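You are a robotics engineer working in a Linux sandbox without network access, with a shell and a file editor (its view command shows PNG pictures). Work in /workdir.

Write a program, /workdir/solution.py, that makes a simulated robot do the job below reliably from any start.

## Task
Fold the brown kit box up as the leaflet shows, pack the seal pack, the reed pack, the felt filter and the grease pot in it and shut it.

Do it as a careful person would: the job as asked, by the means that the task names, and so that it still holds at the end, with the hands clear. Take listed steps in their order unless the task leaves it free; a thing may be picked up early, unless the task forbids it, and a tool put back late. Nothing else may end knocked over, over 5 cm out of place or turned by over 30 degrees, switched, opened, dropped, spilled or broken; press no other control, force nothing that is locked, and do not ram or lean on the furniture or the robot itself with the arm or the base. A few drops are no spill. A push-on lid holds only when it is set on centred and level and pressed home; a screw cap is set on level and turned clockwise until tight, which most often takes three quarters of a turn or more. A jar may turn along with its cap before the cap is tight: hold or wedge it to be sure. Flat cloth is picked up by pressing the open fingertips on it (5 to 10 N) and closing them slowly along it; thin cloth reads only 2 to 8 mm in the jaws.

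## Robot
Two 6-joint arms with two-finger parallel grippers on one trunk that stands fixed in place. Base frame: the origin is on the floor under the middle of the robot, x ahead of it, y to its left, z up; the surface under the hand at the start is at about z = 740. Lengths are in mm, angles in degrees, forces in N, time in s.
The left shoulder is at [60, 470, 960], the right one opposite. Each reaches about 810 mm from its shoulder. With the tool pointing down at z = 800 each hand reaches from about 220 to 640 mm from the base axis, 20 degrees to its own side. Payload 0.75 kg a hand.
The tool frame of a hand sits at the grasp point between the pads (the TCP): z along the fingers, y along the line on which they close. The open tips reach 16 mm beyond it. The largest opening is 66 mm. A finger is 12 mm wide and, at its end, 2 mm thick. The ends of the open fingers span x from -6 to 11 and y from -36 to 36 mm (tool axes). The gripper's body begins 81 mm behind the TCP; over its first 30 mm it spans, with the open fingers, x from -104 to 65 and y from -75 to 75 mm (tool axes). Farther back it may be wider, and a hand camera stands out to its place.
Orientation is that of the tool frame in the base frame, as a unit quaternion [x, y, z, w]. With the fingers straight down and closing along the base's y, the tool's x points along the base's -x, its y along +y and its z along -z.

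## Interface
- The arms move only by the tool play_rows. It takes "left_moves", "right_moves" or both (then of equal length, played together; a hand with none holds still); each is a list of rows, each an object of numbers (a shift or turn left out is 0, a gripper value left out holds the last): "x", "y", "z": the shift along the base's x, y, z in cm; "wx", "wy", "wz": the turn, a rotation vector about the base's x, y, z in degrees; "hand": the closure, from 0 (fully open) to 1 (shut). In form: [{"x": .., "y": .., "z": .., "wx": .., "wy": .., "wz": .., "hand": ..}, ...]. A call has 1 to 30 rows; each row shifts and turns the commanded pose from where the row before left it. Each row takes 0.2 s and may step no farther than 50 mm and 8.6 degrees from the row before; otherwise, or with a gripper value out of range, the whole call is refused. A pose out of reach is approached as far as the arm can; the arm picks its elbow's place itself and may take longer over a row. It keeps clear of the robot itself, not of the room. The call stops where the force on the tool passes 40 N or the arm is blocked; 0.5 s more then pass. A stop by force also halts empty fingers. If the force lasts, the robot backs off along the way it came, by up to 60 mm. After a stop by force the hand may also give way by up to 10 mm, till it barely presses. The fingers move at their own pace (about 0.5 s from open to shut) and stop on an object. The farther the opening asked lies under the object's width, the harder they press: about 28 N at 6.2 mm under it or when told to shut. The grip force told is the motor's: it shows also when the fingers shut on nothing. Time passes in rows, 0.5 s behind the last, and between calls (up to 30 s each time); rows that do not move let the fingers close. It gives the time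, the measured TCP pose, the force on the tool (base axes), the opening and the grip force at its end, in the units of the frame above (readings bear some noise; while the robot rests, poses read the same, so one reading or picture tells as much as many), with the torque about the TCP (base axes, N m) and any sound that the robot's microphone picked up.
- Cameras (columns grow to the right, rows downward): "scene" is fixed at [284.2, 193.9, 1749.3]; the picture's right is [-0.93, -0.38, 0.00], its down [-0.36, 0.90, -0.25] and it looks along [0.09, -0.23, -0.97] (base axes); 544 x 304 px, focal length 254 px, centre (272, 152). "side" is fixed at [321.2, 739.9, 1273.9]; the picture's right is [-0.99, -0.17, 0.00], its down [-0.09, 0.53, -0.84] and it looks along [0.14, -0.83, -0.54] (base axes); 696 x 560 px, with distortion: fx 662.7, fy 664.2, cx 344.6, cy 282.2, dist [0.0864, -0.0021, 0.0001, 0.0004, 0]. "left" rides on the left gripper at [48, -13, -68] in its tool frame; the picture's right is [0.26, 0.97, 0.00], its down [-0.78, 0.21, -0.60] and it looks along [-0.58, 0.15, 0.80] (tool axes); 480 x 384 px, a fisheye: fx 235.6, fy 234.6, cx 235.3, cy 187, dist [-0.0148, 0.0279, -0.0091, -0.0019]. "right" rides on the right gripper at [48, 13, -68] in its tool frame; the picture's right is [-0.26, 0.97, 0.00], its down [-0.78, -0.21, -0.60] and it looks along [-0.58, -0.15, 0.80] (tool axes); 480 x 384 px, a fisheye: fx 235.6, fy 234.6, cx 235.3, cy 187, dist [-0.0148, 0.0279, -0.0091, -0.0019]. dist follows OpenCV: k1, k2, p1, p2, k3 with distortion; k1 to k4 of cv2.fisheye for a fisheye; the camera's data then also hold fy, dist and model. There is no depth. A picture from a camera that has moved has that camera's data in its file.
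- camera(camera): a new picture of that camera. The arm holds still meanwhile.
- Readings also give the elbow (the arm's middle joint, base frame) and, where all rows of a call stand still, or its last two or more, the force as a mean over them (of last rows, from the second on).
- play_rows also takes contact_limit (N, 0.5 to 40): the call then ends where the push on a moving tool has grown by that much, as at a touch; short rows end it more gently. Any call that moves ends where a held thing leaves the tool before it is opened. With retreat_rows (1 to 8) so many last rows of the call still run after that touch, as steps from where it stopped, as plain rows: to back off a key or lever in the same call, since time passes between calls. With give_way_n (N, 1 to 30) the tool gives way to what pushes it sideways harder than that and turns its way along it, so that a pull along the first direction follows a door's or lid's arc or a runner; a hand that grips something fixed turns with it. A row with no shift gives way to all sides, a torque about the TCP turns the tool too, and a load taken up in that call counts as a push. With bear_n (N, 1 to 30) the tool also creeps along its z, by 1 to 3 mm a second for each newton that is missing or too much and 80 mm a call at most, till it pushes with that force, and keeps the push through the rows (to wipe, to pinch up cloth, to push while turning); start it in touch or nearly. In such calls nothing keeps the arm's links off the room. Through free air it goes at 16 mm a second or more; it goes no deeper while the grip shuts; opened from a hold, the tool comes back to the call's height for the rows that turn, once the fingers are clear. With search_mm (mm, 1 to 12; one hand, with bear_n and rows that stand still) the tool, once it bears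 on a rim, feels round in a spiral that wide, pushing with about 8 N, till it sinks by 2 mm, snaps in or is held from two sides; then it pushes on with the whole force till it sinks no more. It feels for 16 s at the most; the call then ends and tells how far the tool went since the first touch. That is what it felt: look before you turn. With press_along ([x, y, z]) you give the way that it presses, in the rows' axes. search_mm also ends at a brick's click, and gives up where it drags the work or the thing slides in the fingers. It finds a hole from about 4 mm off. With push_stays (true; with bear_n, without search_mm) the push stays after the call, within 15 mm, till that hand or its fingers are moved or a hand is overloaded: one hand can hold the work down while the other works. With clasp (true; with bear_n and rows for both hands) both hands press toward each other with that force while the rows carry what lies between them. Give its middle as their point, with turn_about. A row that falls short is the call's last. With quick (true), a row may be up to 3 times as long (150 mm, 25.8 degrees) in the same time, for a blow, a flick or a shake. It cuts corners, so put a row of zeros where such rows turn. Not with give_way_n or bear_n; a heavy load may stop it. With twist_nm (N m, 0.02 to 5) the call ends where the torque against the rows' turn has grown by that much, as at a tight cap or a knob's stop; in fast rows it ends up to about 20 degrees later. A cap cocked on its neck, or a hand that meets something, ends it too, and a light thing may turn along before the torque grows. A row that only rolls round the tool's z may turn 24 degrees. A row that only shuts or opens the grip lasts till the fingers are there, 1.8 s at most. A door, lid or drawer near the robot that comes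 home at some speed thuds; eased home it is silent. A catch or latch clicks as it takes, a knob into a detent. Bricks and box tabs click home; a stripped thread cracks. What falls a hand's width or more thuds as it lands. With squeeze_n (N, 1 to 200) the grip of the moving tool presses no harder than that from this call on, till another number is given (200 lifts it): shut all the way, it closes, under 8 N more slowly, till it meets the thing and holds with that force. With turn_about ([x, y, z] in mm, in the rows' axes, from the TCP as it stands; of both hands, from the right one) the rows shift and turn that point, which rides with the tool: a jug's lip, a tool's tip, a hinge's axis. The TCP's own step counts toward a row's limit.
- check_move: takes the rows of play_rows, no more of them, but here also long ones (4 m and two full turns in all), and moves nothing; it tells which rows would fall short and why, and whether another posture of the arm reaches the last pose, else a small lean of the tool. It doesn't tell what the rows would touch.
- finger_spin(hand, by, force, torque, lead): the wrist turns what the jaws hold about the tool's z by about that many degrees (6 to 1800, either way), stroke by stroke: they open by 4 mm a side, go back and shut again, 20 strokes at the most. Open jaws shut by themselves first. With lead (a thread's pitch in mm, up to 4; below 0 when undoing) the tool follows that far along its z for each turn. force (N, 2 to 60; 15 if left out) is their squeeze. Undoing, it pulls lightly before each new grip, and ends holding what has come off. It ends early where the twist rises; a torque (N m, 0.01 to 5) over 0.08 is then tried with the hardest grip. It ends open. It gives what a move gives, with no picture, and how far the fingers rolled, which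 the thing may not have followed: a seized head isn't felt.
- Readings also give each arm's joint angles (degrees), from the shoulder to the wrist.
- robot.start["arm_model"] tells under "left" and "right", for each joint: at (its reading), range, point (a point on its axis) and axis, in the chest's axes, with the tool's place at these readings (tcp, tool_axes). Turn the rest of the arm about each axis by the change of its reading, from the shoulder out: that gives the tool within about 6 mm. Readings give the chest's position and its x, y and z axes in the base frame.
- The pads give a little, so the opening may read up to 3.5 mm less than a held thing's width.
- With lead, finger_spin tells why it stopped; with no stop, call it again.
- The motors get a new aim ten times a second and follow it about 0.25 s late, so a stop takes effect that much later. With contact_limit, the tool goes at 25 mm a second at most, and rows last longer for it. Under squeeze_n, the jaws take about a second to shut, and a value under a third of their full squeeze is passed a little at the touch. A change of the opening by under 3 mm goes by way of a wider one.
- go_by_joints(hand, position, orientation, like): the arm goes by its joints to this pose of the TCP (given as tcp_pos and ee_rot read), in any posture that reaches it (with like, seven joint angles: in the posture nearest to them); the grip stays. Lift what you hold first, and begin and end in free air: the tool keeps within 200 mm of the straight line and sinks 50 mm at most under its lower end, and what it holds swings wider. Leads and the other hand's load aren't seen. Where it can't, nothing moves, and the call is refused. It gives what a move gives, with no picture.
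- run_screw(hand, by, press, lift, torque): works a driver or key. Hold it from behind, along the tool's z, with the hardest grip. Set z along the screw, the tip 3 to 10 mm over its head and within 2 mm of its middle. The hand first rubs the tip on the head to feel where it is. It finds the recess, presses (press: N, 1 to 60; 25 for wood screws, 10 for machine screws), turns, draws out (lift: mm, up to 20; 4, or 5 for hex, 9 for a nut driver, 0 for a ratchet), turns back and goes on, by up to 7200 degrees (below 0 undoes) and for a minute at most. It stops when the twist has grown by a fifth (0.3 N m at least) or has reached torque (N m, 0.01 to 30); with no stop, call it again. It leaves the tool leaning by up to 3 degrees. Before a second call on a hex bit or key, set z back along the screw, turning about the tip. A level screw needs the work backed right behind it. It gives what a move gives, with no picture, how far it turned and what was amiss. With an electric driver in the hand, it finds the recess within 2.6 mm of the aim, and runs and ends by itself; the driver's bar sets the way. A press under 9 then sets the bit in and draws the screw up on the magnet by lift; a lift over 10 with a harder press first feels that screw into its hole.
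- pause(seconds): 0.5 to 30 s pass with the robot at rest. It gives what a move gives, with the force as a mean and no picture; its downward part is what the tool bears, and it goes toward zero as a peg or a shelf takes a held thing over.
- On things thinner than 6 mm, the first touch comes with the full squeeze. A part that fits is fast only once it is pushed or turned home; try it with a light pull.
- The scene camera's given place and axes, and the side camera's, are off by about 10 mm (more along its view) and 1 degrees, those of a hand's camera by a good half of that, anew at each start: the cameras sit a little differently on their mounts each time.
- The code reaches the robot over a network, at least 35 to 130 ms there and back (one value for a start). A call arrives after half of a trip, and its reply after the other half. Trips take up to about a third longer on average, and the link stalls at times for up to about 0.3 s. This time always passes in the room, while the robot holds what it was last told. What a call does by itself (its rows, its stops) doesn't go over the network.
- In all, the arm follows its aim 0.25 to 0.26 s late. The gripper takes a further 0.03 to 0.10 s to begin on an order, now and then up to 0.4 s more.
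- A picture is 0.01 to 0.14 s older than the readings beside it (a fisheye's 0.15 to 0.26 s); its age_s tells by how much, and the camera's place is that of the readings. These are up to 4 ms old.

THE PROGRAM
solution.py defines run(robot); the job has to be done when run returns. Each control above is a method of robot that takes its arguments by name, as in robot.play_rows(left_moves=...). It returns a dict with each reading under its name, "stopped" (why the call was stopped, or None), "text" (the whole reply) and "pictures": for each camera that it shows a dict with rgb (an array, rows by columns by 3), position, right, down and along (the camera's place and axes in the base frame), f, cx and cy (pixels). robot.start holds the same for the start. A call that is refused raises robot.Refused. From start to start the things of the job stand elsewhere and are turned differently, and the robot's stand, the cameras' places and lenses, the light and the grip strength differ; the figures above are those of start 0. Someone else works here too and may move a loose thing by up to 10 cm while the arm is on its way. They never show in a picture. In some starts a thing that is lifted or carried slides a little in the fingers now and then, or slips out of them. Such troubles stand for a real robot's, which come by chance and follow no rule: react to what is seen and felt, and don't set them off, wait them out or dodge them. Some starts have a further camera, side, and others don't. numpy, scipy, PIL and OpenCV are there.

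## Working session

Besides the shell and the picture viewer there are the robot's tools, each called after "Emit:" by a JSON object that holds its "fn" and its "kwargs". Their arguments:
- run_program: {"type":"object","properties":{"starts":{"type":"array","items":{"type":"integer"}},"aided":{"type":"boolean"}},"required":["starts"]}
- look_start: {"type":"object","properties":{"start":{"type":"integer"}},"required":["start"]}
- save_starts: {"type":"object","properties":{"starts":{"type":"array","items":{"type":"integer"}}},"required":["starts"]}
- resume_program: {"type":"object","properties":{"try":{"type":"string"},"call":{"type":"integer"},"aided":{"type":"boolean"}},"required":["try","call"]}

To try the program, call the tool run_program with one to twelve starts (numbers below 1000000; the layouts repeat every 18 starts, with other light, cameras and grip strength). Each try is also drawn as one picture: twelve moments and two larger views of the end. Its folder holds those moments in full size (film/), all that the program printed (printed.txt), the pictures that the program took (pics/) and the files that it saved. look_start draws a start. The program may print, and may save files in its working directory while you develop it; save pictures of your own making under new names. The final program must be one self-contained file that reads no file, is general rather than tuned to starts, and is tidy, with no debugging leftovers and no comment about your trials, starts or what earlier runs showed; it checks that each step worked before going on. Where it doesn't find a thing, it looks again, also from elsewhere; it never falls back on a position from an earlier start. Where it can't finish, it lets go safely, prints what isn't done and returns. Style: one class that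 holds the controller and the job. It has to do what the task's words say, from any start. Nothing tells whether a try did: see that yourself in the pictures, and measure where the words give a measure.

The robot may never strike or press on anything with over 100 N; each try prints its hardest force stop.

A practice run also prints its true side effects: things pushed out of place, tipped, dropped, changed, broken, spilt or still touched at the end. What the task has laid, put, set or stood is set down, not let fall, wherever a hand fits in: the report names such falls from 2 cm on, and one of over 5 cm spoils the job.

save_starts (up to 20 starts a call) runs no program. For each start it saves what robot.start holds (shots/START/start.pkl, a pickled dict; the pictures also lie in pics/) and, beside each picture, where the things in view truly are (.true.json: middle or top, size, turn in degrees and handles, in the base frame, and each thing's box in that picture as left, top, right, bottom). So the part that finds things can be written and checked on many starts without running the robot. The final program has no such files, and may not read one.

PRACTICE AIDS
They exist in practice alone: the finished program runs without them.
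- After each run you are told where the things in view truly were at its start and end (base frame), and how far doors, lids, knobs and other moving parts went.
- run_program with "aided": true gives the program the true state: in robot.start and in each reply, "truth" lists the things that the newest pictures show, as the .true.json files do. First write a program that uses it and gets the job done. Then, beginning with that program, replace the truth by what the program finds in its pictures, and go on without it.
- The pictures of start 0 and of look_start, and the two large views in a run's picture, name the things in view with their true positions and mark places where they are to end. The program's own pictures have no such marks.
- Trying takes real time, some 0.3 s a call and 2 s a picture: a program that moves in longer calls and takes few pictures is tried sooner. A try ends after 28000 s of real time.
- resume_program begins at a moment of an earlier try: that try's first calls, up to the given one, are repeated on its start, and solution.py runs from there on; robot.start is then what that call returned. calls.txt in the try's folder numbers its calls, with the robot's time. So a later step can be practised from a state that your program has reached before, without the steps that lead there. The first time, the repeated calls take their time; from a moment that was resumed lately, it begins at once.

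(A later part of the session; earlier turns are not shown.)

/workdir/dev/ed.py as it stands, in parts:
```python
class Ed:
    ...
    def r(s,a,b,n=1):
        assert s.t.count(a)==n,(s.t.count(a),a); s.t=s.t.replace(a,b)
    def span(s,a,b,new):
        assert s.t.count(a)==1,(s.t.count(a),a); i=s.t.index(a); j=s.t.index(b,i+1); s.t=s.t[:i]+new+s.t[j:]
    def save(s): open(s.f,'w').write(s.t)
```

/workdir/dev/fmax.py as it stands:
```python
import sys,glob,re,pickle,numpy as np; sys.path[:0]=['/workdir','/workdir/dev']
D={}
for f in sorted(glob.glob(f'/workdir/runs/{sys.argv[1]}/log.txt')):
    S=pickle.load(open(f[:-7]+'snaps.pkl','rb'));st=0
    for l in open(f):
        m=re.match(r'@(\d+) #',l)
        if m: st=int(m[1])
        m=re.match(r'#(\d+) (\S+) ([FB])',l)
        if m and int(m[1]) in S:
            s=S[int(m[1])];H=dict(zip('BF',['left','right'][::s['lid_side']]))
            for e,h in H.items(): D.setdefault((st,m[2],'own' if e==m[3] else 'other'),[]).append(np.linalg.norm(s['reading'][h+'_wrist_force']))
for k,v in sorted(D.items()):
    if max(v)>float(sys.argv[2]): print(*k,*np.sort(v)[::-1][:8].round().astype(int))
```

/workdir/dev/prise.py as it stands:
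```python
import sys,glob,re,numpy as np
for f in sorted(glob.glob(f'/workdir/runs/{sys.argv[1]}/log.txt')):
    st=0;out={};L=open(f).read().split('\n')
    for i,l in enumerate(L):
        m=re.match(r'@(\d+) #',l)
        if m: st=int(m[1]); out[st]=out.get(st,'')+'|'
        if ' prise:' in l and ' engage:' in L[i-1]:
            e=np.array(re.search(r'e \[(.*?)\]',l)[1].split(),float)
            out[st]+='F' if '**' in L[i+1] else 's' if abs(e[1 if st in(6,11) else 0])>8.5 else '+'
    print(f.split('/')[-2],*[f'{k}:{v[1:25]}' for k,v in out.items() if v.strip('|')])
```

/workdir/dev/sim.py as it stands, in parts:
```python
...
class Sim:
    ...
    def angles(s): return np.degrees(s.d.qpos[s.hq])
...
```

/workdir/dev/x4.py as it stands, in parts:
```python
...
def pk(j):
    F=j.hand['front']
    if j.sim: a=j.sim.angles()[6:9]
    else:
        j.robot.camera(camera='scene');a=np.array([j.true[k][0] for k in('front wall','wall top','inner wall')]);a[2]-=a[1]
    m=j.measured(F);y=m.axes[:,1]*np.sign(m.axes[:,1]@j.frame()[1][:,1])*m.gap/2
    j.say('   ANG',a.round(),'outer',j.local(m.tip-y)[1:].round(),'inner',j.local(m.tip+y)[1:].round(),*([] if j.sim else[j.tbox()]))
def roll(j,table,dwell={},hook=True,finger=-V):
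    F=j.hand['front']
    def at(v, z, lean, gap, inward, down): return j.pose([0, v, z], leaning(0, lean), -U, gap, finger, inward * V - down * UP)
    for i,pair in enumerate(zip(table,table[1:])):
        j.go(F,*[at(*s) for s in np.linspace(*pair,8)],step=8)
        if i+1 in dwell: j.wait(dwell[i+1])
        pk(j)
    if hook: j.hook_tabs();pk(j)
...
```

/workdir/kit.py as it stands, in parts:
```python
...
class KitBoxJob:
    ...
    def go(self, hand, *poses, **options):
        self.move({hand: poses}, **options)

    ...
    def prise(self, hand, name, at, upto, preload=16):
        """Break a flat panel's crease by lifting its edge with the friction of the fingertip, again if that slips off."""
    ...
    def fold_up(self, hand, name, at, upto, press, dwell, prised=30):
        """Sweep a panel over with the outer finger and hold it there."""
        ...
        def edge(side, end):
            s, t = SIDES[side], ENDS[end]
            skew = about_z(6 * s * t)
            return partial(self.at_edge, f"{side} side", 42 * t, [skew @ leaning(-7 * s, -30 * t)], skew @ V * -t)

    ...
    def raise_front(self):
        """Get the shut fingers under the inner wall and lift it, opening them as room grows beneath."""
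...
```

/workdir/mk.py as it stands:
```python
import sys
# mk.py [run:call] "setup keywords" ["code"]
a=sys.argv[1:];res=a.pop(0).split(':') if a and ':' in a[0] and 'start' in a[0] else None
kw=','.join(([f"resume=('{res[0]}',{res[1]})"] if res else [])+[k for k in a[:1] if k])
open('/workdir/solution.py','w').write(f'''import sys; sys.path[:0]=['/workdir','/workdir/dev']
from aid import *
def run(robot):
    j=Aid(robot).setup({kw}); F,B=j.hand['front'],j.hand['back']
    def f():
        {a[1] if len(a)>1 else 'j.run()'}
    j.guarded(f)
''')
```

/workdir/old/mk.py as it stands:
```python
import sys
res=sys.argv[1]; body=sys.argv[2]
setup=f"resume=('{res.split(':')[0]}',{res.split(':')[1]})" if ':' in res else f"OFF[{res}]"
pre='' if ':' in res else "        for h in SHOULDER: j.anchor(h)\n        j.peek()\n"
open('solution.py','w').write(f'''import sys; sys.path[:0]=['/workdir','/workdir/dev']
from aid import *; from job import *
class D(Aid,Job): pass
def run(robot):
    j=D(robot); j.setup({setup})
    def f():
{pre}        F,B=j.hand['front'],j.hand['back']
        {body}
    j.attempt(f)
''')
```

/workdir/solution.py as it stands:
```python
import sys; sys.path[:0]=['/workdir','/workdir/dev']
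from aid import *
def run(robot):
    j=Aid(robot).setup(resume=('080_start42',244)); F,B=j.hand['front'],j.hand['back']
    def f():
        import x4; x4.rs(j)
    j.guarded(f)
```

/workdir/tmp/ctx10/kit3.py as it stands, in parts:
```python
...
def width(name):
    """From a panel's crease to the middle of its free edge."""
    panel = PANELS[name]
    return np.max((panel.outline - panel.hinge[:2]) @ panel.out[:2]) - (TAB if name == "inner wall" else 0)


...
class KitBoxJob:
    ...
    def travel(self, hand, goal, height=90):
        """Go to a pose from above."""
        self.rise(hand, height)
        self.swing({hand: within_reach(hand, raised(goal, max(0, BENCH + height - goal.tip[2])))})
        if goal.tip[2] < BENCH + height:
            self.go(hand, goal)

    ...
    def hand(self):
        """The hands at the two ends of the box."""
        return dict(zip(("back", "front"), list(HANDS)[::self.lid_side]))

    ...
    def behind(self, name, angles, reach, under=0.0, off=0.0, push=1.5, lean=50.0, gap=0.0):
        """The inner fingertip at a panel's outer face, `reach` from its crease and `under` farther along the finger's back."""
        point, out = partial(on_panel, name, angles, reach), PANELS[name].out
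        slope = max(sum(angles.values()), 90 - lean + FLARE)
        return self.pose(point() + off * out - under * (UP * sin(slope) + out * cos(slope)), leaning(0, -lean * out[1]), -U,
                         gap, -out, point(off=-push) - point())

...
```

```bash
cd /workdir && cat >> dev/x4.py <<'E'
def two(j,d,hook=True):
    F=j.hand['front']
    def at(wall, under, bent=0.0, off=0.0, gap=0.0):
        return j.behind("inner wall", {"front wall": wall, "inner wall": min(j.angles["inner wall"], 45)+bent},
                           width("inner wall"), under, off, 2, lean=48, gap=gap)
    start=max(j.angles['front wall'],0)
    j.travel(F, at(start,12, off=40))
    P=[at(wall, 12, min(wall - start, 12)) for wall in np.linspace(start, 84, 16)]
    for a in (0,4,8,12): j.go(F,*P[a:a+4], step=10);pk(j)
    j.go(F,*[at(w,12) for w in (75,60,45,30,20)],at(22,40+d));pk(j)
    j.go(F,*[at(w,40+d,gap=np.interp(w, [30, 70], [0, 50])) for w in np.linspace(22,84,12)],step=10);pk(j)
    B=[(-84-.3*d,70-d,48,50,2,0),(-79-.4*d,69-d,48,50,5,1),(-71-.6*d,66-.8*d,48,50,10,8),(-66-.6*d,60-.4*d,48,46,8,13),(-63-.4*d,54-.2*d,44,40,5,14)]
    roll(j,B,hook=False,finger=V);roll(j,[(-92-.4*d,26-.2*d,44,40,5,14)]+ROLL,hook=hook)
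E
python3 mk.py 080_start42:244 "" "import x4; x4.two(j,4)"
```

```text
(no output)
```

Emit:
{"fn": "resume_program", "kwargs": {"try": "080_start42", "call": 244, "aided": true}}

```text
start 42: the program ran to its end; ended at 658 s after 41 calls; force stops 0; side effects: kit box is still touched; picture: runs/083_start42/film.png
truly, at the start (base frame, mm): brown kit box middle [435.0, 17.0, 741.0], turned -9.0 degrees; seal pack middle [593.0, 388.0, 750.0], turned 161.0 degrees; brown kit box inside top [436.0, 19.0, 743.0], turned -9.0 degrees; reed pack middle [331.0, 405.0, 749.0], turned 2.0 degrees; felt filter middle [650.0, -237.0, 750.0], turned 83.0 degrees; grease pot middle [589.0, -352.0, 750.0], turned -14.0 degrees; brown kit box lid flap middle [482.0, 323.0, 741.0], turned to 0.0 degrees (shut 90.0, open 0.0); brown kit box lid middle [467.0, 226.0, 741.0], turned to 0.0 degrees (shut 90.0, open 0.0); brown kit box left lid wing middle [361.0, 245.0, 741.0], turned to 0.0 degrees (shut 90.0, open 0.0); brown kit box right lid wing middle [574.0, 213.0, 741.0], turned to 0.0 degrees (shut 90.0, open 0.0); brown kit box back wall middle [452.0, 124.0, 741.0], turned to -0.0 degrees (shut 90.0, open 0.0); brown kit box left back ear middle [335.0, 141.0, 741.0], turned to 0.0 degrees (shut 90.0, open 0.0); brown kit box right back ear middle [568.0, 106.0, 741.0], turned to 0.0 degrees (shut 90.0, open 0.0); brown kit box left front ear middle [303.0, -72.0, 741.0], turned to -0.0 degrees (shut 90.0, open 0.0); brown kit box inner wall middle [410.0, -149.0, 741.0], turned to -0.0 degrees (shut 90.0, open 0.0); brown kit box wall top middle [415.0, -120.0, 741.0], turned to -0.0 degrees (shut 90.0, open 0.0)
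truly, at the end (base frame, mm): brown kit box middle [430.0, -54.0, 741.0], turned 1.0 degrees; seal pack middle [593.0, 388.0, 750.0], turned 161.0 degrees; brown kit box inside top [430.0, -53.0, 743.0], turned 1.0 degrees; reed pack middle [331.0, 405.0, 749.0], turned 2.0 degrees; felt filter middle [503.0, -413.0, 750.0], turned 85.0 degrees; grease pot middle [589.0, -352.0, 750.0], turned -14.0 degrees; brown kit box front wall middle [432.0, -136.0, 768.0], turned to 89.6 degrees (shut 90.0, open 0.0); brown kit box inner wall middle [431.0, -129.0, 770.0], turned to 98.9 degrees (shut 90.0, open 0.0); brown kit box wall top middle [432.0, -133.0, 795.0], turned to 80.2 degrees (shut 90.0, open 0.0); brown kit box back wall middle [427.0, 54.0, 741.0], turned to 0.1 degrees (shut 90.0, open 0.0); brown kit box left front ear middle [370.0, -134.0, 768.0], turned to 89.6 degrees (shut 90.0, open 0.0); brown kit box right front ear middle [494.0, -131.0, 768.0], turned to 89.6 degrees (shut 90.0, open 0.0); brown kit box left side middle [338.0, -56.0, 768.0], turned to 90.3 degrees (shut 90.0, open 0.0); brown kit box right side middle [521.0, -52.0, 768.0], turned to 90.1 degrees (shut 90.0, open 0.0); brown kit box left back ear middle [322.0, 47.0, 768.0], turned to -29.1 degrees (shut 90.0, open 0.0); brown kit box right back ear middle [537.0, 49.0, 768.0], turned to -39.3 degrees (shut 90.0, open 0.0)
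truly, parts that move: brown kit box lid flap turns from 90 (shut) to 0 (open) degrees: 0 at the start, 0 to 0 on the way, 0 at the end; brown kit box lid turns from 90 (shut) to 0 (open) degrees: 0 at the start, -0.2 to 0 on the way, -0.2 at the end; brown kit box left lid wing turns from 90 (shut) to 0 (open) degrees: 0 at the start, 0 to 0.1 on the way, 0.1 at the end; brown kit box right lid wing turns from 90 (shut) to 0 (open) degrees: 0 at the start, 0 to 0 on the way, 0 at the end; brown kit box back wall turns from 90 (shut) to 0 (open) degrees: -0 at the start, -0 to 1.4 on the way, 0.1 at the end; brown kit box left back ear turns from 90 (shut) to 0 (open) degrees: 0 at the start, -29.1 to 0 on the way, -29.1 at the end; brown kit box right back ear turns from 90 (shut) to 0 (open) degrees: 0 at the start, -39.3 to 0 on the way, -39.3 at the end; brown kit box left front ear turns from 90 (shut) to 0 (open) degrees: -0 at the start, -0 to 104.1 on the way, 89.6 at the end
```

```bash
cd /workdir && ./R . 130
```

```text
#245 travel:632 F [-2 -216 89] e [-2 4.7 -0.6] f [3 1 3] g0.0
#246 travel:634 F [-1 -217 19] e [-0.8 3.4 -0.5] f [-7 -1 4] g0.0
#247 - F [1 -157 57] e [0.9 1.3 1 ] f [-1 -3 -6] g0.0
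 ANG [20 8 37] outer [-157 57] inner [-157 57] [429 -54 1]
#249 - F [1 -130 82] e [1.1 1.1 0.4] f [-1 -3 -6] g0.0
 ANG [42 8 38] outer [-130 82] inner [-130 82] [429 -54 1]
#251 - F [1 -95 97] e [1.1 1.6 3 ] f [-7 -5 1] g0.0
 ANG [65 7 37] outer [-95 97] inner [-95 97] [429 -54 1]
#253 - F [1 -58 93] e [0.6 2.1 0.1] f [-7 -6 3] g0.0
 ANG [85 9 40] outer [-58 93] inner [-58 93] [429 -54 1]
#255 - F [-1 -144 28] e [-0.8 3.9 0 ] f [-6 -3 4] g0.0
 ANG [40 1 25] outer [-144 28] inner [-144 28] [429 -54 1]
#257 - F [1 -97 51] e [0.7 2 0.5] f [-8 -5 5] g50.3
 ANG [90 3 26] outer [-114 32] inner [-81 69] [429 -54 1]
#259 - F [1 -94 49] e [0.8 3.5 2.5] f [-8 -9 7] g50.3
 ANG [90 8 32] outer [-110 30] inner [-77 68] [429 -54 1]
#261 - F [1 -89 46] e [0.8 1.4 2 ] f [-7 -13 11] g50.0
 ANG [91 21 41] outer [-105 27] inner [-72 65] [429 -54 1]
#263 - F [1 -83 44] e [0.8 1.2 2.9] f [-6 -12 10] g46.6
 ANG [91 43 42] outer [-98 27] inner [-67 62] [429 -54 1]
#265 - F [-3 -76 37] e [-3.4 2.9 -2.2] f [-1 -2 4] g43.2
 ANG [90 64 46] outer [-92 22] inner [-61 52] [429 -54 1]
#267 - F [-3 -65 37] e [-3 1.1 -3.1] f [-4 -5 -1] g43.5
 ANG [90 67 42] outer [-83 26] inner [-46 48] [429 -54 1]
#271 - F [-1 -67 33] e [-1.4 -1 -1.5] f [-8 -8 4] g38.4
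 ANG [89 81 41] outer [-85 26] inner [-49 40] [429 -54 1]
#275 - F [-1 -69 27] e [-1.3 -0.1 -1.4] f [-9 -10 6] g29.6
 ANG [90 96 44] outer [-83 24] inner [-54 30] [430 -54 1]
#279 - F [-2 -73 19] e [-2.1 -0.6 -1.1] f [-11 -10 6] g22.4
 ANG [89 97 61] outer [-84 18] inner [-61 19] [430 -54 2]
#281 hook_tabs:1016 F [-0 -75 19] e [-0.1 2.7 4.7] f [7 8 -6] g17.0
#282 hook_tabs:1016 F [0 -79 16] e [0.4 -0.7 2 ] f [7 10 -7] g8.5
#283 hook_tabs:1021 F [0 -80 8] e [0.1 -2.1 1 ] f [-2 -1 14] g8.8
 ** ['heard: click, click']
#284 hook_tabs:1022 F [-2 -83 3] e [-1.7 -5.3 -4.2] f [-4 -4 11] g35.0
 ANG [90 80 99] outer [-101 3] inner [-66 2] [430 -54 1]
@ end 285 658.4 1
```

```bash
cd /workdir && cat dev/ed.py && python3 dev/prise.py '080*' | cut -c1-220 | head -24; python3 dev/fmax.py '080*' 33 | cut -c1-150 | head -30
```

```text
class Ed:
    def __init__(s,f='/workdir/kit.py'): s.f=f; s.t=open(f).read()
    def r(s,a,b,n=1):
        assert s.t.count(a)==n,(s.t.count(a),a); s.t=s.t.replace(a,b)
    def span(s,a,b,new):
        assert s.t.count(a)==1,(s.t.count(a),a); i=s.t.index(a); j=s.t.index(b,i+1); s.t=s.t[:i]+new+s.t[j:]
    def save(s): open(s.f,'w').write(s.t)
080_start40 2:+ 3:+ 6:+ 9:+ 10:+ 11:+
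080_start42 2:+ 3:+ 6:sss||||||
080_start43 2:+ 3:+ 6:s+ 9:+ 10:+ 11:s+
080_start50 2:+ 3:+ 6:sss 9:+ 10:+ 11:sss
080_start51 2:+ 3:+ 6:sss 9:+ 10:+ 11:+
080_start52 2:|+ 3:+ 6:+||||||
080_start54 2:+ 3:+ 6:sss 9:+ 10:+ 11:+
080_start56 2:+ 3:+ 6:+ 9:+ 10:+ 11:+
080_start57 2:+ 3:+ 6:sss 9:+ 10:+ 11:sss
080_start66 2:+ 3:+ 6:+ 9:+ 10:+ 11:+
2 engage:873 own 39 39 38 35 35 34 34 32
6 engage:873 own 37 33 30 30 29 29 28 28
```

```bash
cd /workdir && cat dev/prise.py; for r in 080 078; do for d in runs/${r}_*; do echo -n "${d##*start}: "; awk '/^@[0-9]+ #/{st=substr($1,2)} /prise:882|prise:88[01]/{ if(1) {s=$0; sub(/.* e \[/,"",s); sub(/\].*/,"",s); split(s,a," "); if(st==6||st==11) printf "%s:(%d,%d) ",st,(st==6?-1:1)*a[2],a[3]; else printf "%s:(%d,%d) ",st,a[1],a[3]}}' $d/log.txt; echo; done; done
```

```text
import sys,glob,re,numpy as np
for f in sorted(glob.glob(f'/workdir/runs/{sys.argv[1]}/log.txt')):
    st=0;out={};L=open(f).read().split('\n')
    for i,l in enumerate(L):
        m=re.match(r'@(\d+) #',l)
        if m: st=int(m[1]); out[st]=out.get(st,'')+'|'
        if ' prise:' in l and ' engage:' in L[i-1]:
            e=np.array(re.search(r'e \[(.*?)\]',l)[1].split(),float)
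            out[st]+='F' if '**' in L[i+1] else 's' if abs(e[1 if st in(6,11) else 0])>8.5 else '+'
    print(f.split('/')[-2],*[f'{k}:{v[1:25]}' for k,v in out.items() if v.strip('|')])
40: 2:(0,2) 3:(-2,-5) 6:(-5,4) 9:(0,0) 10:(-1,-2) 11:(-2,4) 
42: 2:(-2,-3) 3:(0,2) 6:(-8,5) 6:(-15,-3) 6:(-16,-1) 
43: 2:(0,-2) 3:(1,-1) 6:(-12,-1) 6:(-6,0) 9:(1,-3) 10:(-1,-4) 11:(-18,5) 11:(-1,6) 
50: 2:(-3,-4) 3:(1,0) 6:(-9,-2) 6:(-12,-1) 6:(-13,-2) 9:(0,-1) 10:(-1,-1) 11:(-16,4) 11:(-12,3) 11:(-15,1) 
51: 2:(-2,-1) 3:(1,1) 6:(-10,-1) 6:(-10,-2) 6:(-9,-2) 9:(0,0) 10:(-1,-2) 11:(0,2) 
52: 2:(0,0) 2:(0,0) 2:(-2,-4) 3:(0,2) 6:(-7,5) 
54: 2:(-1,-3) 3:(0,0) 6:(-12,-2) 6:(-14,-2) 6:(-13,-3) 9:(0,2) 10:(0,0) 11:(-4,6) 
56: 2:(0,1) 3:(0,1) 6:(-6,4) 9:(0,1) 10:(0,0) 11:(-2,4) 
57: 2:(-3,-5) 3:(0,2) 6:(-11,0) 6:(-12,0) 6:(-12,1) 9:(1,0) 10:(0,-2) 11:(-11,4) 11:(-12,6) 11:(-14,1) 
66: 2:(0,3) 3:(-2,-4) 6:(-6,3) 9:(1,-1) 10:(-1,-1) 11:(0,3) 
31: 2:(1,0) 3:(-2,-3) 6:(-4,2) 9:(0,0) 10:(-2,-2) 11:(0,1) 
36: 2:(-3,-4) 2:(14,2) 2:(14,3) 2:(15,2) 3:(0,1) 6:(-12,-1) 6:(-15,-2) 6:(-16,-2) 9:(0,0) 10:(0,0) 10:(0,0) 10:(0,-2) 11:(0,0) 
37: 2:(2,0) 3:(-2,-3) 6:(-9,1) 6:(-11,1) 6:(-10,-1) 9:(1,-1) 10:(-1,-3) 11:(1,0) 
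38: 2:(1,0) 3:(0,0) 6:(-6,4) 9:(0,0) 10:(0,0) 10:(0,0) 10:(-1,-2) 10:(4,1) 11:(-1,3) 
39: 2:(-3,-5) 2:(16,6) 2:(14,4) 2:(13,4) 3:(0,1) 6:(-6,4) 9:(0,-2) 10:(-1,-2) 10:(0,0) 10:(1,-1) 11:(0,0) 
41: 2:(2,0) 3:(-3,-5) 6:(-11,-1) 6:(-10,0) 6:(-13,-2) 9:(0,-1) 10:(0,-1) 11:(0,0) 
44: 2:(21,7) 2:(7,5) 3:(1,3) 6:(-11,6) 6:(-14,0) 6:(-15,-1) 9:(0,0) 10:(0,0) 10:(0,-2) 11:(-2,3) 
45: 2:(-3,-5) 3:(0,3) 6:(-11,-1) 6:(-11,-2) 6:(-10,-2) 9:(0,0) 10:(-1,-2) 11:(0,2) 
46: 2:(2,-1) 3:(-3,-6) 6:(-5,5) 9:(1,1) 10:(0,0) 10:(0,-2) 11:(0,1) 
47: 2:(0,4) 3:(-4,-6) 6:(-6,4) 9:(0,0) 10:(-1,-1) 11:(-16,5) 11:(-11,7) 11:(-14,3) 
48: 2:(1,2) 3:(-3,-4) 6:(-7,4) 9:(1,0) 10:(0,0) 10:(0,0) 10:(0,0) 10:(0,-2) 10:(2,-1) 11:(0,0) 
53: 2:(-2,-4) 3:(1,0) 6:(-9,-2) 6:(-10,-1) 6:(-12,-3) 9:(0,0) 10:(-1,-3) 11:(-16,4) 11:(-8,5) 11:(-14,1) 
```

```bash
cd /workdir && for d in runs/080_*; do echo -n "${d##*start}: "; awk '/^@[0-9]+ #/{st=substr($1,2)} /engage:873/{ if(st<4) {s=$0; sub(/.* e /,"",s); sub(/ g.*/,"",s); gsub(/  +/," ",s); printf "%s | ",s}}' $d/log.txt; echo; done; for d in runs/080_*; do grep -E '@  box.*wing' $d/log.txt | grep -oE '(far|near) wing [0-9]+/[0-9]+' | head -2 | tr '\n' ' '; done
```

```text
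40: [ 1.4 -0.6 2.6] f [23. 5. -3.] | [-1.8 0.1 2.4] f [10. 0. 0.] | [-2.4 -2.2 1.8] f [-24. 12. 11.] | [ 1.5 -1.4 2.2] f [-18. 11. 10.] | [-0.9 -2.7 2.2] f [-26. 12. 15.] | [ 2.7 -2.2 2.6] f [-16. 5. 10.] | [1.1 1. 1.1] f [-14. 24. 7.] | [ 0.6 -4.1 0.6] f [-6. 13. 4.] | 
42: [-1.5 -1.3 2.7] f [-27. 14. 19.] | [ 1.9 -0.8 1.9] f [-19. 8. 12.] | [ 2.8 -1.8 1.8] f [18. 1. -5.] | [-1.1 0.6 2.2] f [12. -1. -1.] | 
43: [-0.6 2.1 2.6] f [-29. -11. 22.] | [2.8 0.3 2.5] f [-15. -3. 8.] | [ 1.8 -3.5 2.3] f [23. 4. -2.] | [-0.9 -1.3 2.3] f [19. 4. 0.] | [-0.9 -0.6 2.7] f [-23. 8. 13.] | [1.9 1.2 0.9] f [-18. 9. 13.] | [ -0.6 -16.5 6. ] f [-5. 3. 3.] | [2.6 2.8 3.8] f [-11. 23. 10.] | [ 0.6 -1.4 2.8] f [-10. 15. 4.] | 
50: [-1.9 -2. 1.3] f [-27. 16. 11.] | [ 1. -1.7 2.3] f [-19. 13. 11.] | [ 2.2 -2.4 2.5] f [20. 0. -3.] | [-1.3 -0.6 1.4] f [11. -0. -3.] | [-1.6 -1.4 2.7] f [-23. 12. 12.] | [ 1.6 -1.9 2.7] f [-13. 6. 12.] | [-1.7 1.7 1.2] f [-13. 25. 12.] | [-0.7 1.5 2.1] f [-14. 26. 12.] | [ -2.6 -11.6 3.2] f [-7. 11. 5.] | [ -3.6 -12. 2.9] f [-7. 7. 4.] | 
51: [-2.1 -2.5 2.7] f [-26. 14. 12.] | [ 1.3 -1.3 2.6] f [-18. 8. 8.] | [ 2.5 -2.4 2.1] f [20. 1. -1.] | [-1. -0.2 3.2] f [ 8. -3. 1.] | [-2.2 -2.6 2.5] f [-26. 7. 19.] | [ 2.2 -1.4 2. ] f [-20. 10. 12.] | [0.8 1.7 1.6] f [-13. 22. 10.] | [ 1. -2.2 2.6] f [-9. 17. 9.] | 
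52: [-1.8 1.4 2.2] f [-33. -12. 17.] | [-1.9 -0.1 2. ] f [-28. -11. 16.] | [ 1.5 -0.7 1.7] f [-24. -7. 13.] | [ 2.4 -3.9 2.2] f [27. 3. -0.] | [-0.7 -1.8 2.3] f [15. 1. -1.] | 
54: [-2.5 2.3 1.6] f [-28. -13. 17.] | [2. 3.1 2.8] f [-21. -7. 10.] | [1.8 0.1 2.9] f [20. 2. -1.] | [-1.4 0.2 1.9] f [17. 2. 0.] | [-1.1 -1.5 2.3] f [-20. 7. 12.] | [ 2.6 -0.8 2.1] f [-19. 8. 7.] | [-0.4 1.2 1.6] f [-9. 21. 8.] | [-0.2 -3.7 1.7] f [-10. 15. 5.] | 
56: [2.1 3.7 2.5] f [22. -3. -4.] | [-1.9 3.1 2.4] f [18. -3. -1.] | [-2. -0. 2.9] f [-22. 12. 9.] | [1.8 1.8 1.9] f [-14. 8. 8.] | [-0.7 0.3 2.4] f [-19. 8. 14.] | [2.2 1.4 2.5] f [-16. 8. 13.] | [0.8 0.8 2.4] f [-14. 22. 11.] | [ 0.8 -2.8 2.6] f [-4. 11. 7.] | 
57: [-2.8 2.4 1.6] f [-33. -11. 18.] | [1.6 1.8 2.2] f [-19. -6. 14.] | [ 0.9 -0.9 2.6] f [21. 1. -3.] | [-1.8 -0.5 2.6] f [14. 1. -3.] | [-0.7 -1.9 2.6] f [-25. 11. 16.] | [ 3.3 -1. 2.6] f [-16. 7. 8.] | [3.2 1.2 1.9] f [-15. 26. 14.] | [0.4 1.4 0.6] f [-10. 22. 5.] | [ -0.7 -10.8 3.5] f [-6. 8. 4.] | [ -1.5 -10.6 2.2] f [-7. 7. 3.] | 
66: [2.6 1.5 2.7] f [21. 7. -3.] | [-1.3 1.4 2.7] f [10. -1. -2.] | [-1.3 -2. 2.3] f [-22. 13. 14.] | [ 1.8 -1.6 3.5] f [-16. 9. 11.] | [-1.6 -0.9 1.9] f [-21. 7. 12.] | [1.9 0.1 1.7] f [-19. 10. 9.] | [2.1 1. 1.4] f [-11. 21. 10.] | [ 0.8 -2.7 1.6] f [-10. 16. 7.] | 
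far wing 101/99 near wing 97/96 far wing 102/100 near wing 97/95 far wing 105/102 near wing 97/96 far wing 100/100 near wing 96/97 far wing 103/100 near wing 97/95 far wing 105/104 near wing 97/96 far wing 103/102 near wing 97/95 far wing 105/101 near wing 97/96 
```

```bash
cd /workdir && python3 - <<'E'
import sys; sys.path.insert(0,'dev')
from ed import Ed
e=Ed()
e.span("FIRST_BEND = [","BEND_AGAIN","""FIRST_BEND = [(-119, 29, 48, 50, 2, 0), (-114, 28, 48, 50, 5, 1), (-107, 26, 48, 50, 10, 8), (-99, 24, 48, 46, 8, 13),
              (-93, 25, 44, 40, 5, 14)]
""")
e.span("    def raise_front(self):","    def roll_front",'''    def raise_front(self):
        """Break the front wall's crease by lifting the inner wall's edge, then stand the wall up by a push near its top.

        The fingertip changes its place only while it is unloaded, or its friction would fold the inner wall over.
        """
        def at(wall, under, bent=0.0, off=0.0, gap=0.0):
            angles = {"front wall": wall, "inner wall": min(self.angles["inner wall"], 45) + bent}
            return self.behind("inner wall", angles, width("inner wall"), under, off, push=2, lean=48, gap=gap)

        hand, start = self.hand["front"], np.clip(self.angles["front wall"], 0, 20)
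        self.travel(hand, at(start, 12, off=40))
        self.go(hand, *[at(wall, 12, bent=min(wall - start, 12)) for wall in np.linspace(start, 84, 16)], step=10)
        self.go(hand, *[at(wall, 12) for wall in np.linspace(75, 20, 5)], at(22, 44))
        self.go(hand, *[at(wall, 44, gap=np.interp(wall, [30, 70], [0, 50])) for wall in np.linspace(22, 84, 12)], step=10)

''')
e.r('''        if self.angles["front wall"] < 35:
            self.raise_front()''','''        if self.angles["front wall"] < 35 or self.angles["inner wall"] < 55:
            self.raise_front()''')
e.r("def prise(self, hand, name, at, upto, preload=16):","def prise(self, hand, name, at, upto, preload):")
e.r("def fold_up(self, hand, name, at, upto, press, dwell, prised=30):","def fold_up(self, hand, name, at, upto, press, dwell, prised=30, preload=16):")
e.r("self.prise(hand, name, at, prised)","self.prise(hand, name, at, prised, preload)")
e.r('''edge(side, end), upto=153, press=20, dwell=20)''','''edge(side, end), upto=153, press=20, dwell=20,
                         preload=16 if side == "far" else 13)''')
e.r("upto=160, press=9, dwell=20)","upto=158 - 2 * s, press=9, dwell=20)")
e.save()
E
mkdir -p tmp/ctx11 && cp kit.py tmp/ctx11/kit4.py && cp kit.py solution.py && python3 -m pyflakes kit.py; python3 -c "import kit"; sed -n 260,408p kit.py
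```

```text
    if not is_round(thing):
        ring /= np.abs(ring).max(axis=1, keepdims=True)
    foot = ring * [thing.length / 2, thing.width / 2, 0] @ about_z(place[2]).T + [*place[:2], BENCH + floor]
    return np.concatenate([foot, foot + thing.height * UP])


# ---------------------------------------------------------------- pictures
BENCH_TINT = np.array([-0.42, -0.23])  # logarithms of red and of blue over green
BENCH_GRID = np.stack([*np.mgrid[220:820:2, -700:700:2], np.full((300, 700), BENCH)], -1)


def colours(rgb):
    """Masks of the colours on the bench, with the camera's cast taken out."""
    smooth = cv2.GaussianBlur(rgb.astype(np.float32), (0, 0), 0.8) + 4
    tint = np.log(smooth[..., [0, 2]] / smooth[..., [1]])
    bench = (np.linalg.norm(tint - BENCH_TINT, axis=2) < 0.2) & (smooth[..., 1] > 40)
    level = smooth.max(axis=2) / (np.median(smooth[bench, 1]) if bench.sum() > 500 else 100)
    if bench.sum() > 500:
        tint -= np.median(tint[bench], axis=0) - BENCH_TINT
    red, blue, lit = tint[..., 0], tint[..., 1], level > 0.3
    return {"bench": lit & (red < -0.22) & (red > -0.62) & (blue < -0.08) & (blue > -0.4),
            "card": lit & (red > 0.04) & (red < 0.55) & (blue < -0.15) & (red - blue > 0.3),
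            "white": (level > 1.0) & (np.abs(red) < 0.2) & (np.abs(blue) < 0.15),
            "blue": lit & (blue > 0.2) & (red < -0.15),
            "green": lit & (red + blue < -0.92) & (blue < -0.3) & (red < -0.4),
            "red": lit & (red > 0.55) & (blue > -0.35),
            "warmth": smooth[..., 0] - 0.6 * smooth[..., 1]}


def project(view, points):
    """Pixels of points in the base frame."""
    lens, (x, y, z) = view.lens, np.moveaxis((points - view.place) @ view.axes, -1, 0)
    if lens.get("model") == "fisheye":
        radius = np.hypot(x, y) + 1e-9
        angle = np.minimum(np.arctan2(radius, z), 1.6)
        gain = angle * np.polyval([*lens["dist"][::-1], 1], angle**2) / radius
    else:
        k1, k2, _, _, k3 = lens.get("dist", np.zeros(5))
        z = np.maximum(z, 10)
        gain = np.polyval([k3, k2, k1, 1], np.minimum((x * x + y * y) / z**2, 1.5)) / z
    return np.stack([lens["f"] * gain * x + lens["cx"], lens.get("fy", lens["f"]) * gain * y + lens["cy"]], -1) - 0.5


def cover(view, polygons):
    """Mask of what these polygons of pixels cover."""
    mask = np.zeros(view.card.shape, np.uint8)
    for polygon in polygons:
        cv2.fillPoly(mask, [np.round(polygon * 16).astype(np.int32)], 1, shift=4)
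    return mask.view(bool)


def sample(image, pixels):
    return map_coordinates(image.astype(np.float32), [pixels[..., 1], pixels[..., 0]], order=1)


def box_cover(view, points):
    pixels = project(view, points[:, :, 0])
    return cover(view, np.split(pixels[:, 0], RIM_ENDS) + np.split(pixels[:, 1], RIM_ENDS))


def box_edges(view, points, radius):
    """The rim points that stand against the bench, and where the picture has that edge, within `radius` pixels."""
    mask, pixels = box_cover(view, points), project(view, points)
    normal = (pixels[:, 0, 1] - pixels[:, 0, 0]) @ [[0, 1], [-1, 0]]
    normal /= np.linalg.norm(normal, axis=1, keepdims=True) + 1e-9
    index, normal = np.tile(np.arange(len(points)), 2), np.concatenate([normal, -normal])
    face = np.argmax(np.einsum("nfk,nk->nf", pixels[index, :, 0], normal), axis=1)
    at = pixels[index, face, 0]
    outer = np.all([sample(mask, at + d * normal) < 0.3 for d in (1.6, 3, 5)], axis=0)
    outer &= sample(mask, at - 4 * normal) > 0.7
    index, face, normal, at = index[outer], face[outer], normal[outer], at[outer]
    steps = np.arange(-radius - 5, radius + 5.1, 0.5)
    card, bench, warmth = (sample(image, at[:, None] + normal[:, None] * steps[:, None])
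                           for image in (view.card, view.bench, view.warmth))
    k, fall = np.arange(10, len(steps) - 10), np.roll(warmth, 2, axis=1) - np.roll(warmth, -2, axis=1)
    strength = np.maximum(card[:, k - 5], card[:, k - 9]) * np.minimum(bench[:, k + 7], bench[:, k + 10]) * fall[:, k]
    strength *= np.exp(-(steps[k] / radius) ** 2 / 2)
    near = k[np.argmax(strength, axis=1), None] + np.arange(-4, 5)
    weight = np.take_along_axis(fall, near, axis=1)
    weight = np.maximum(weight - 0.4 * weight.max(axis=1, keepdims=True), 1e-6)
    found, target = strength.max(axis=1) > 6, at + normal * np.average(steps[near], 1, weight)[:, None]
    return index[found], face[found], normal[found], target[found]


def edge_misses(view, points, edges):
    index, face, normal, target = edges
    return np.sum((project(view, points[index, face, 0]) - target) * normal, axis=1)


def climb(score, start, steps, rounds):
    """Change one number at a time while the score grows, in steps that halve from round to round."""
    best, top = np.array(start, float), score(np.array(start, float))
    for size in 0.5 ** np.arange(rounds):
        moved = True
        while moved:
            moved = False
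            for step in np.concatenate([np.diag(steps), -np.diag(steps)]) * size:
                while (value := score(best + step)) > top:
                    best, top, moved = best + step, value, True
    return best, top


def softened(misses, scale):
    """Misses whose squares grow only slowly beyond `scale`."""
    return np.sign(misses) * scale * np.sqrt(np.log1p((misses / scale) ** 2))


def filled(view, mask):
    """The patches of a mask together with the print and the labels that they enclose, wholly or in part."""
    mask = cv2.morphologyEx(mask.astype(np.uint8), cv2.MORPH_CLOSE, np.ones((3, 3)))
    patches = cv2.findContours(mask, cv2.RETR_LIST, cv2.CHAIN_APPROX_SIMPLE)[0]
    inside = cover(view, [cv2.convexHull(patch)[:, 0] for patch in patches])
    count, labels = cv2.connectedComponents(view.white.astype(np.uint8))
    enclosed = np.bincount(labels[inside], minlength=count) > 0.25 * np.bincount(labels.ravel())
    return inside | enclosed[labels] & view.white


def thing_evidence(view, thing):
    """How much each pixel speaks for belonging to a thing: 1 for its own colour, -1 for bench and card."""
    patches = {colour: filled(view, getattr(view, colour)) for colour in ("blue", "green", "red")}
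    # where a green rim blurs into its white label, it has the colour of the bench
    blurred = cv2.dilate((patches["green"] & view.white).astype(np.uint8), np.ones((7, 7))) > 0
    ground = (view.bench | view.card) & ~(blurred | view.green)
    coloured = np.any(list(patches.values()), axis=0)
    own = patches[thing.colour] if thing.colour in patches else filled(view, view.white & ~coloured) & ~coloured
    return np.select([ground, own, coloured, view.white], [-1, 1, -0.5, 0.4], 0)


def thing_cover(view, thing, place, floor=0.0):
    return cover(view, [cv2.convexHull(project(view, thing_points(thing, place, floor)).astype(np.float32))[:, 0]])


def spot(view, thing):
    """The places where a picture shows this thing, each with a figure for how well it shows there."""
    evidence, found = thing_evidence(view, thing), []
    plan = sample(evidence == 1, project(view, BENCH_GRID + thing.height * UP)) > 0.5
    _, _, sizes, middles = cv2.connectedComponentsWithStats(plan.astype(np.uint8))
    for column, row in middles[(sizes[:, 4] > 60) & (sizes[:, 4] < 1800)].astype(int):
        fits = [climb(lambda place: evidence[thing_cover(view, thing, place)].sum(), [*BENCH_GRID[row, column, :2], yaw],
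                      [8, 8, 0 if is_round(thing) else 16], 5) for yaw in ([0] if is_round(thing) else [0, 45, 90, 135])]
        place, match = max(fits, key=lambda fit: fit[1])
        inside = thing_cover(view, thing, place)
        distance = cv2.distanceTransform((~inside).astype(np.uint8), cv2.DIST_L2, 3)
        around = evidence[(distance > 1.5) & (distance < 2.5 + np.sqrt(inside.sum()) / 8)]
        if match > max(80, 0.6 * inside.sum()) and np.mean(around == 1) < 0.15 and np.mean(around == -1) > 0.35:
            found.append((match * (match / inside.sum() * np.mean(around == -1)) ** 4, place))
    return found
python3.13: No module named pyflakes
```

Emit:
{"fn": "run_program", "kwargs": {"starts": [100,101,102,103,104,105,106,107,108,109,110,111]}}

```text
start 100: the program ran to its end; ended at 1460 s after 613 calls; force stops 2, the hardest at 40 N; side effects: none; picture: runs/084_start100/film.png
truly, at the start (base frame, mm): brown kit box middle [428.0, -29.0, 741.0], turned 24.0 degrees; seal pack middle [417.0, 460.0, 750.0], turned 147.0 degrees; brown kit box inside top [428.0, -28.0, 743.0], turned 24.0 degrees; reed pack middle [291.0, 384.0, 749.0], turned -127.0 degrees; felt filter middle [620.0, -365.0, 750.0], turned -68.0 degrees; grease pot middle [550.0, -355.0, 750.0], turned -17.0 degrees; brown kit box left front ear middle [365.0, -176.0, 741.0], turned to -0.0 degrees (shut 90.0, open 0.0); brown kit box front wall middle [473.0, -128.0, 741.0], turned to -0.0 degrees (shut 90.0, open 0.0); brown kit box wall top middle [485.0, -155.0, 741.0], turned to -0.0 degrees (shut 90.0, open 0.0); brown kit box lid middle [342.0, 164.0, 741.0], turned to 0.0 degrees (shut 90.0, open 0.0); brown kit box left side middle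 [321.0, -78.0, 741.0], turned to 0.0 degrees (shut 90.0, open 0.0); brown kit box inner wall middle [497.0, -182.0, 741.0], turned to -0.0 degrees (shut 90.0, open 0.0); brown kit box right lid wing middle [439.0, 211.0, 741.0], turned to 0.0 degrees (shut 90.0, open 0.0); brown kit box lid flap middle [302.0, 253.0, 741.0], turned to 0.0 degrees (shut 90.0, open 0.0); brown kit box back wall middle [384.0, 70.0, 741.0], turned to -0.0 degrees (shut 90.0, open 0.0); brown kit box right back ear middle [492.0, 117.0, 741.0], turned to 0.0 degrees (shut 90.0, open 0.0)
truly, at the end (base frame, mm): brown kit box middle [436.0, -66.0, 741.0], turned 0.0 degrees; seal pack middle [407.0, -92.0, 753.0], turned -90.0 degrees; brown kit box inside top [436.0, -65.0, 743.0], turned 0.0 degrees; reed pack middle [474.0, -92.0, 752.0], turned -90.0 degrees; felt filter middle [477.0, -27.0, 753.0], turned 20.0 degrees; grease pot middle [415.0, -29.0, 753.0], turned 73.0 degrees; brown kit box wall top middle [435.0, -145.0, 794.0], turned to 94.1 degrees (shut 90.0, open 0.0); brown kit box left front ear middle [374.0, -144.0, 767.0], turned to 89.6 degrees (shut 90.0, open 0.0); brown kit box front wall middle [435.0, -148.0, 768.0], turned to 89.5 degrees (shut 90.0, open 0.0); brown kit box inner wall middle [435.0, -141.0, 768.0], turned to 85.1 degrees (shut 90.0, open 0.0); brown kit box lid flap middle [435.0, -136.0, 772.0], turned to 87.3 degrees (shut 90.0, open 0.0); brown kit box right front ear middle [498.0, -145.0, 768.0], turned to 89.6 degrees (shut 90.0, open 0.0)
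truly, parts that move: brown kit box left front ear turns from 90 (shut) to 0 (open) degrees: -0 at the start, -61.3 to 146.7 on the way, 89.6 at the end; brown kit box front wall turns from 90 (shut) to 0 (open) degrees: -0 at the start, -0.3 to 90.6 on the way, 89.5 at the end; brown kit box wall top turns from 90 (shut) to 0 (open) degrees: -0 at the start, -0 to 96.8 on the way, 94.1 at the end; brown kit box lid turns from 90 (shut) to 0 (open) degrees: 0 at the start, -1.2 to 92.4 on the way, 92.4 at the end; brown kit box left side turns from 90 (shut) to 0 (open) degrees: 0 at the start, 0 to 155.6 on the way, 91.2 at the end; brown kit box inner wall turns from 90 (shut) to 0 (open) degrees: -0 at the start, -0 to 110.5 on the way, 85.1 at the end; brown kit box right lid wing turns from 90 (shut) to 0 (open) degrees: 0 at the start, 0 to 166.2 on the way, 99.2 at the end; brown kit box lid flap turns from 90 (shut) to 0 (open) degrees: 0 at the start, 0 to 127.6 on the way, 87.3 at the end
Trying to fold the near wing: a move was stopped: stopped in row 9 (left hand): the force on the tool passed its limit at 40 N (the readings are from after the stop); the commanded pose is now the measured one
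Trying to fold the near wing: a move was stopped: stopped in row 10 (left hand): the force on the tool passed its limit at 40 N (the readings are from after the stop); the commanded pose is now the measured one
The box is folded, packed and shut.

start 101: the program ran to its end; ended at 1359 s after 573 calls; force stops 0; side effects: none; picture: runs/084_start101/film.png
truly, at the start (base frame, mm): brown kit box middle [434.0, -36.0, 741.0], turned -4.0 degrees; seal pack middle [582.0, 464.0, 750.0], turned 66.0 degrees; brown kit box inside top [434.0, -34.0, 743.0], turned -4.0 degrees; reed pack middle [444.0, 372.0, 749.0], turned -78.0 degrees; felt filter middle [494.0, -325.0, 750.0], turned -32.0 degrees; grease pot middle [707.0, -245.0, 750.0], turned -163.0 degrees; brown kit box left front ear middle [308.0, -134.0, 741.0], turned to -0.0 degrees (shut 90.0, open 0.0); brown kit box left side middle [316.0, -27.0, 741.0], turned to 0.0 degrees (shut 90.0, open 0.0); brown kit box front wall middle [425.0, -144.0, 741.0], turned to -0.0 degrees (shut 90.0, open 0.0); brown kit box wall top middle [423.0, -174.0, 741.0], turned to -0.0 degrees (shut 90.0, open 0.0); brown kit box lid flap middle [457.0, 273.0, 741.0], turned to 0.0 degrees (shut 90.0, open 0.0); brown kit box lid middle [450.0, 175.0, 741.0], turned to 0.0 degrees (shut 90.0, open 0.0); brown kit box inner wall middle [421.0, -203.0, 741.0], turned to -0.0 degrees (shut 90.0, open 0.0); brown kit box left lid wing middle [343.0, 186.0, 741.0], turned to 0.0 degrees (shut 90.0, open 0.0); brown kit box right lid wing middle [557.0, 170.0, 741.0], turned to 0.0 degrees (shut 90.0, open 0.0); brown kit box left back ear middle [324.0, 81.0, 741.0], turned to 0.0 degrees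 (shut 90.0, open 0.0)
truly, at the end (base frame, mm): brown kit box middle [431.0, -60.0, 741.0], turned 0.0 degrees; seal pack middle [404.0, -86.0, 753.0], turned 89.0 degrees; brown kit box inside top [431.0, -59.0, 743.0], turned 0.0 degrees; reed pack middle [471.0, -87.0, 752.0], turned 91.0 degrees; felt filter middle [469.0, -18.0, 753.0], turned 57.0 degrees; grease pot middle [409.0, -22.0, 753.0], turned -98.0 degrees; brown kit box wall top middle [431.0, -139.0, 794.0], turned to 93.8 degrees (shut 90.0, open 0.0); brown kit box left front ear middle [370.0, -139.0, 767.0], turned to 89.6 degrees (shut 90.0, open 0.0); brown kit box front wall middle [431.0, -142.0, 768.0], turned to 89.5 degrees (shut 90.0, open 0.0); brown kit box inner wall middle [431.0, -135.0, 768.0], turned to 85.4 degrees (shut 90.0, open 0.0); brown kit box lid flap middle [431.0, -131.0, 771.0], turned to 87.0 degrees (shut 90.0, open 0.0); brown kit box right front ear middle [493.0, -139.0, 768.0], turned to 89.6 degrees (shut 90.0, open 0.0)
truly, parts that move: brown kit box left front ear turns from 90 (shut) to 0 (open) degrees: -0 at the start, -48.9 to 144.7 on the way, 89.6 at the end; brown kit box left side turns from 90 (shut) to 0 (open) degrees: 0 at the start, 0 to 152 on the way, 91.2 at the end; brown kit box front wall turns from 90 (shut) to 0 (open) degrees: -0 at the start, -0.1 to 90.5 on the way, 89.5 at the end; brown kit box wall top turns from 90 (shut) to 0 (open) degrees: -0 at the start, -0 to 97.4 on the way, 93.8 at the end; brown kit box lid flap turns from 90 (shut) to 0 (open) degrees: 0 at the start, 0 to 127.7 on the way, 87 at the end; brown kit box lid turns from 90 (shut) to 0 (open) degrees: 0 at the start, -0.9 to 92.8 on the way, 92.8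 at the end; brown kit box inner wall turns from 90 (shut) to 0 (open) degrees: -0 at the start, -0.5 to 109.4 on the way, 85.4 at the end; brown kit box left lid wing turns from 90 (shut) to 0 (open) degrees: 0 at the start, 0 to 158.1 on the way, 93.8 at the end
The box is folded, packed and shut.

start 102: the program ran to its end; ended at 1399 s after 593 calls; force stops 0; side effects: none; picture: runs/084_start102/film.png
truly, at the start (base frame, mm): brown kit box middle [409.0, -28.0, 741.0], turned -171.0 degrees; seal pack middle [495.0, 354.0, 750.0], turned -125.0 degrees; brown kit box inside top [409.0, -30.0, 743.0], turned -171.0 degrees; reed pack middle [653.0, 356.0, 749.0], turned -38.0 degrees; felt filter middle [459.0, -431.0, 750.0], turned 19.0 degrees; grease pot middle [387.0, -447.0, 750.0], turned -8.0 degrees; brown kit box right back ear middle [309.0, -153.0, 741.0], turned to 0.0 degrees (shut 90.0, open 0.0); brown kit box right lid wing middle [337.0, -257.0, 741.0], turned to 0.0 degrees (shut 90.0, open 0.0); brown kit box back wall middle [426.0, -135.0, 741.0], turned to -0.0 degrees (shut 90.0, open 0.0); brown kit box right side middle [292.0, -47.0, 741.0], turned to 0.0 degrees (shut 90.0, open 0.0); brown kit box right front ear middle [276.0, 59.0, 741.0], turned to -0.0 degrees (shut 90.0, open 0.0); brown kit box lid middle [442.0, -237.0, 741.0], turned to 0.0 degrees (shut 90.0, open 0.0); brown kit box wall top middle [388.0, 108.0, 741.0], turned to -0.0 degrees (shut 90.0, open 0.0); brown kit box front wall middle [392.0, 79.0, 741.0], turned to -0.0 degrees (shut 90.0, open 0.0); brown kit box inner wall middle [383.0, 137.0, 741.0], turned to -0.0 degrees (shut 90.0, open 0.0); brown kit box lid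 flap middle [458.0, -334.0, 741.0], turned to 0.0 degrees (shut 90.0, open 0.0)
truly, at the end (base frame, mm): brown kit box middle [432.0, 69.0, 741.0], turned -179.0 degrees; seal pack middle [462.0, 98.0, 753.0], turned 92.0 degrees; brown kit box inside top [432.0, 67.0, 743.0], turned -179.0 degrees; reed pack middle [392.0, 97.0, 752.0], turned 91.0 degrees; felt filter middle [394.0, 31.0, 753.0], turned -66.0 degrees; grease pot middle [455.0, 33.0, 753.0], turned -97.0 degrees; brown kit box wall top middle [432.0, 148.0, 794.0], turned to 93.9 degrees (shut 90.0, open 0.0); brown kit box right front ear middle [370.0, 147.0, 767.0], turned to 89.6 degrees (shut 90.0, open 0.0); brown kit box front wall middle [432.0, 151.0, 768.0], turned to 89.5 degrees (shut 90.0, open 0.0); brown kit box inner wall middle [432.0, 144.0, 768.0], turned to 85.3 degrees (shut 90.0, open 0.0); brown kit box lid flap middle [432.0, 139.0, 774.0], turned to 87.7 degrees (shut 90.0, open 0.0); brown kit box left front ear middle [494.0, 148.0, 768.0], turned to 89.6 degrees (shut 90.0, open 0.0)
truly, parts that move: brown kit box right back ear turns from 90 (shut) to 0 (open) degrees: 0 at the start, -62 to 149.4 on the way, 89.5 at the end; brown kit box right lid wing turns from 90 (shut) to 0 (open) degrees: 0 at the start, 0 to 160.9 on the way, 93 at the end; brown kit box back wall turns from 90 (shut) to 0 (open) degrees: -0 at the start, -0.7 to 90.5 on the way, 87.6 at the end; brown kit box right side turns from 90 (shut) to 0 (open) degrees: 0 at the start, 0 to 155.8 on the way, 91 at the end; brown kit box right front ear turns from 90 (shut) to 0 (open) degrees: -0 at the start, -62.1 to 142.4 on the way, 89.6 at the end; brown kit box lid turns from 90 (shut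) to 0 (open) degrees: 0 at the start, -0.8 to 92 on the way, 92 at the end; brown kit box wall top turns from 90 (shut) to 0 (open) degrees: -0 at the start, -0 to 96.8 on the way, 93.9 at the end; brown kit box front wall turns from 90 (shut) to 0 (open) degrees: -0 at the start, -0.4 to 91 on the way, 89.5 at the end
The box is folded, packed and shut.

start 103: the program ran to its end; ended at 1476 s after 634 calls; force stops 0; side effects: none; picture: runs/084_start103/film.png
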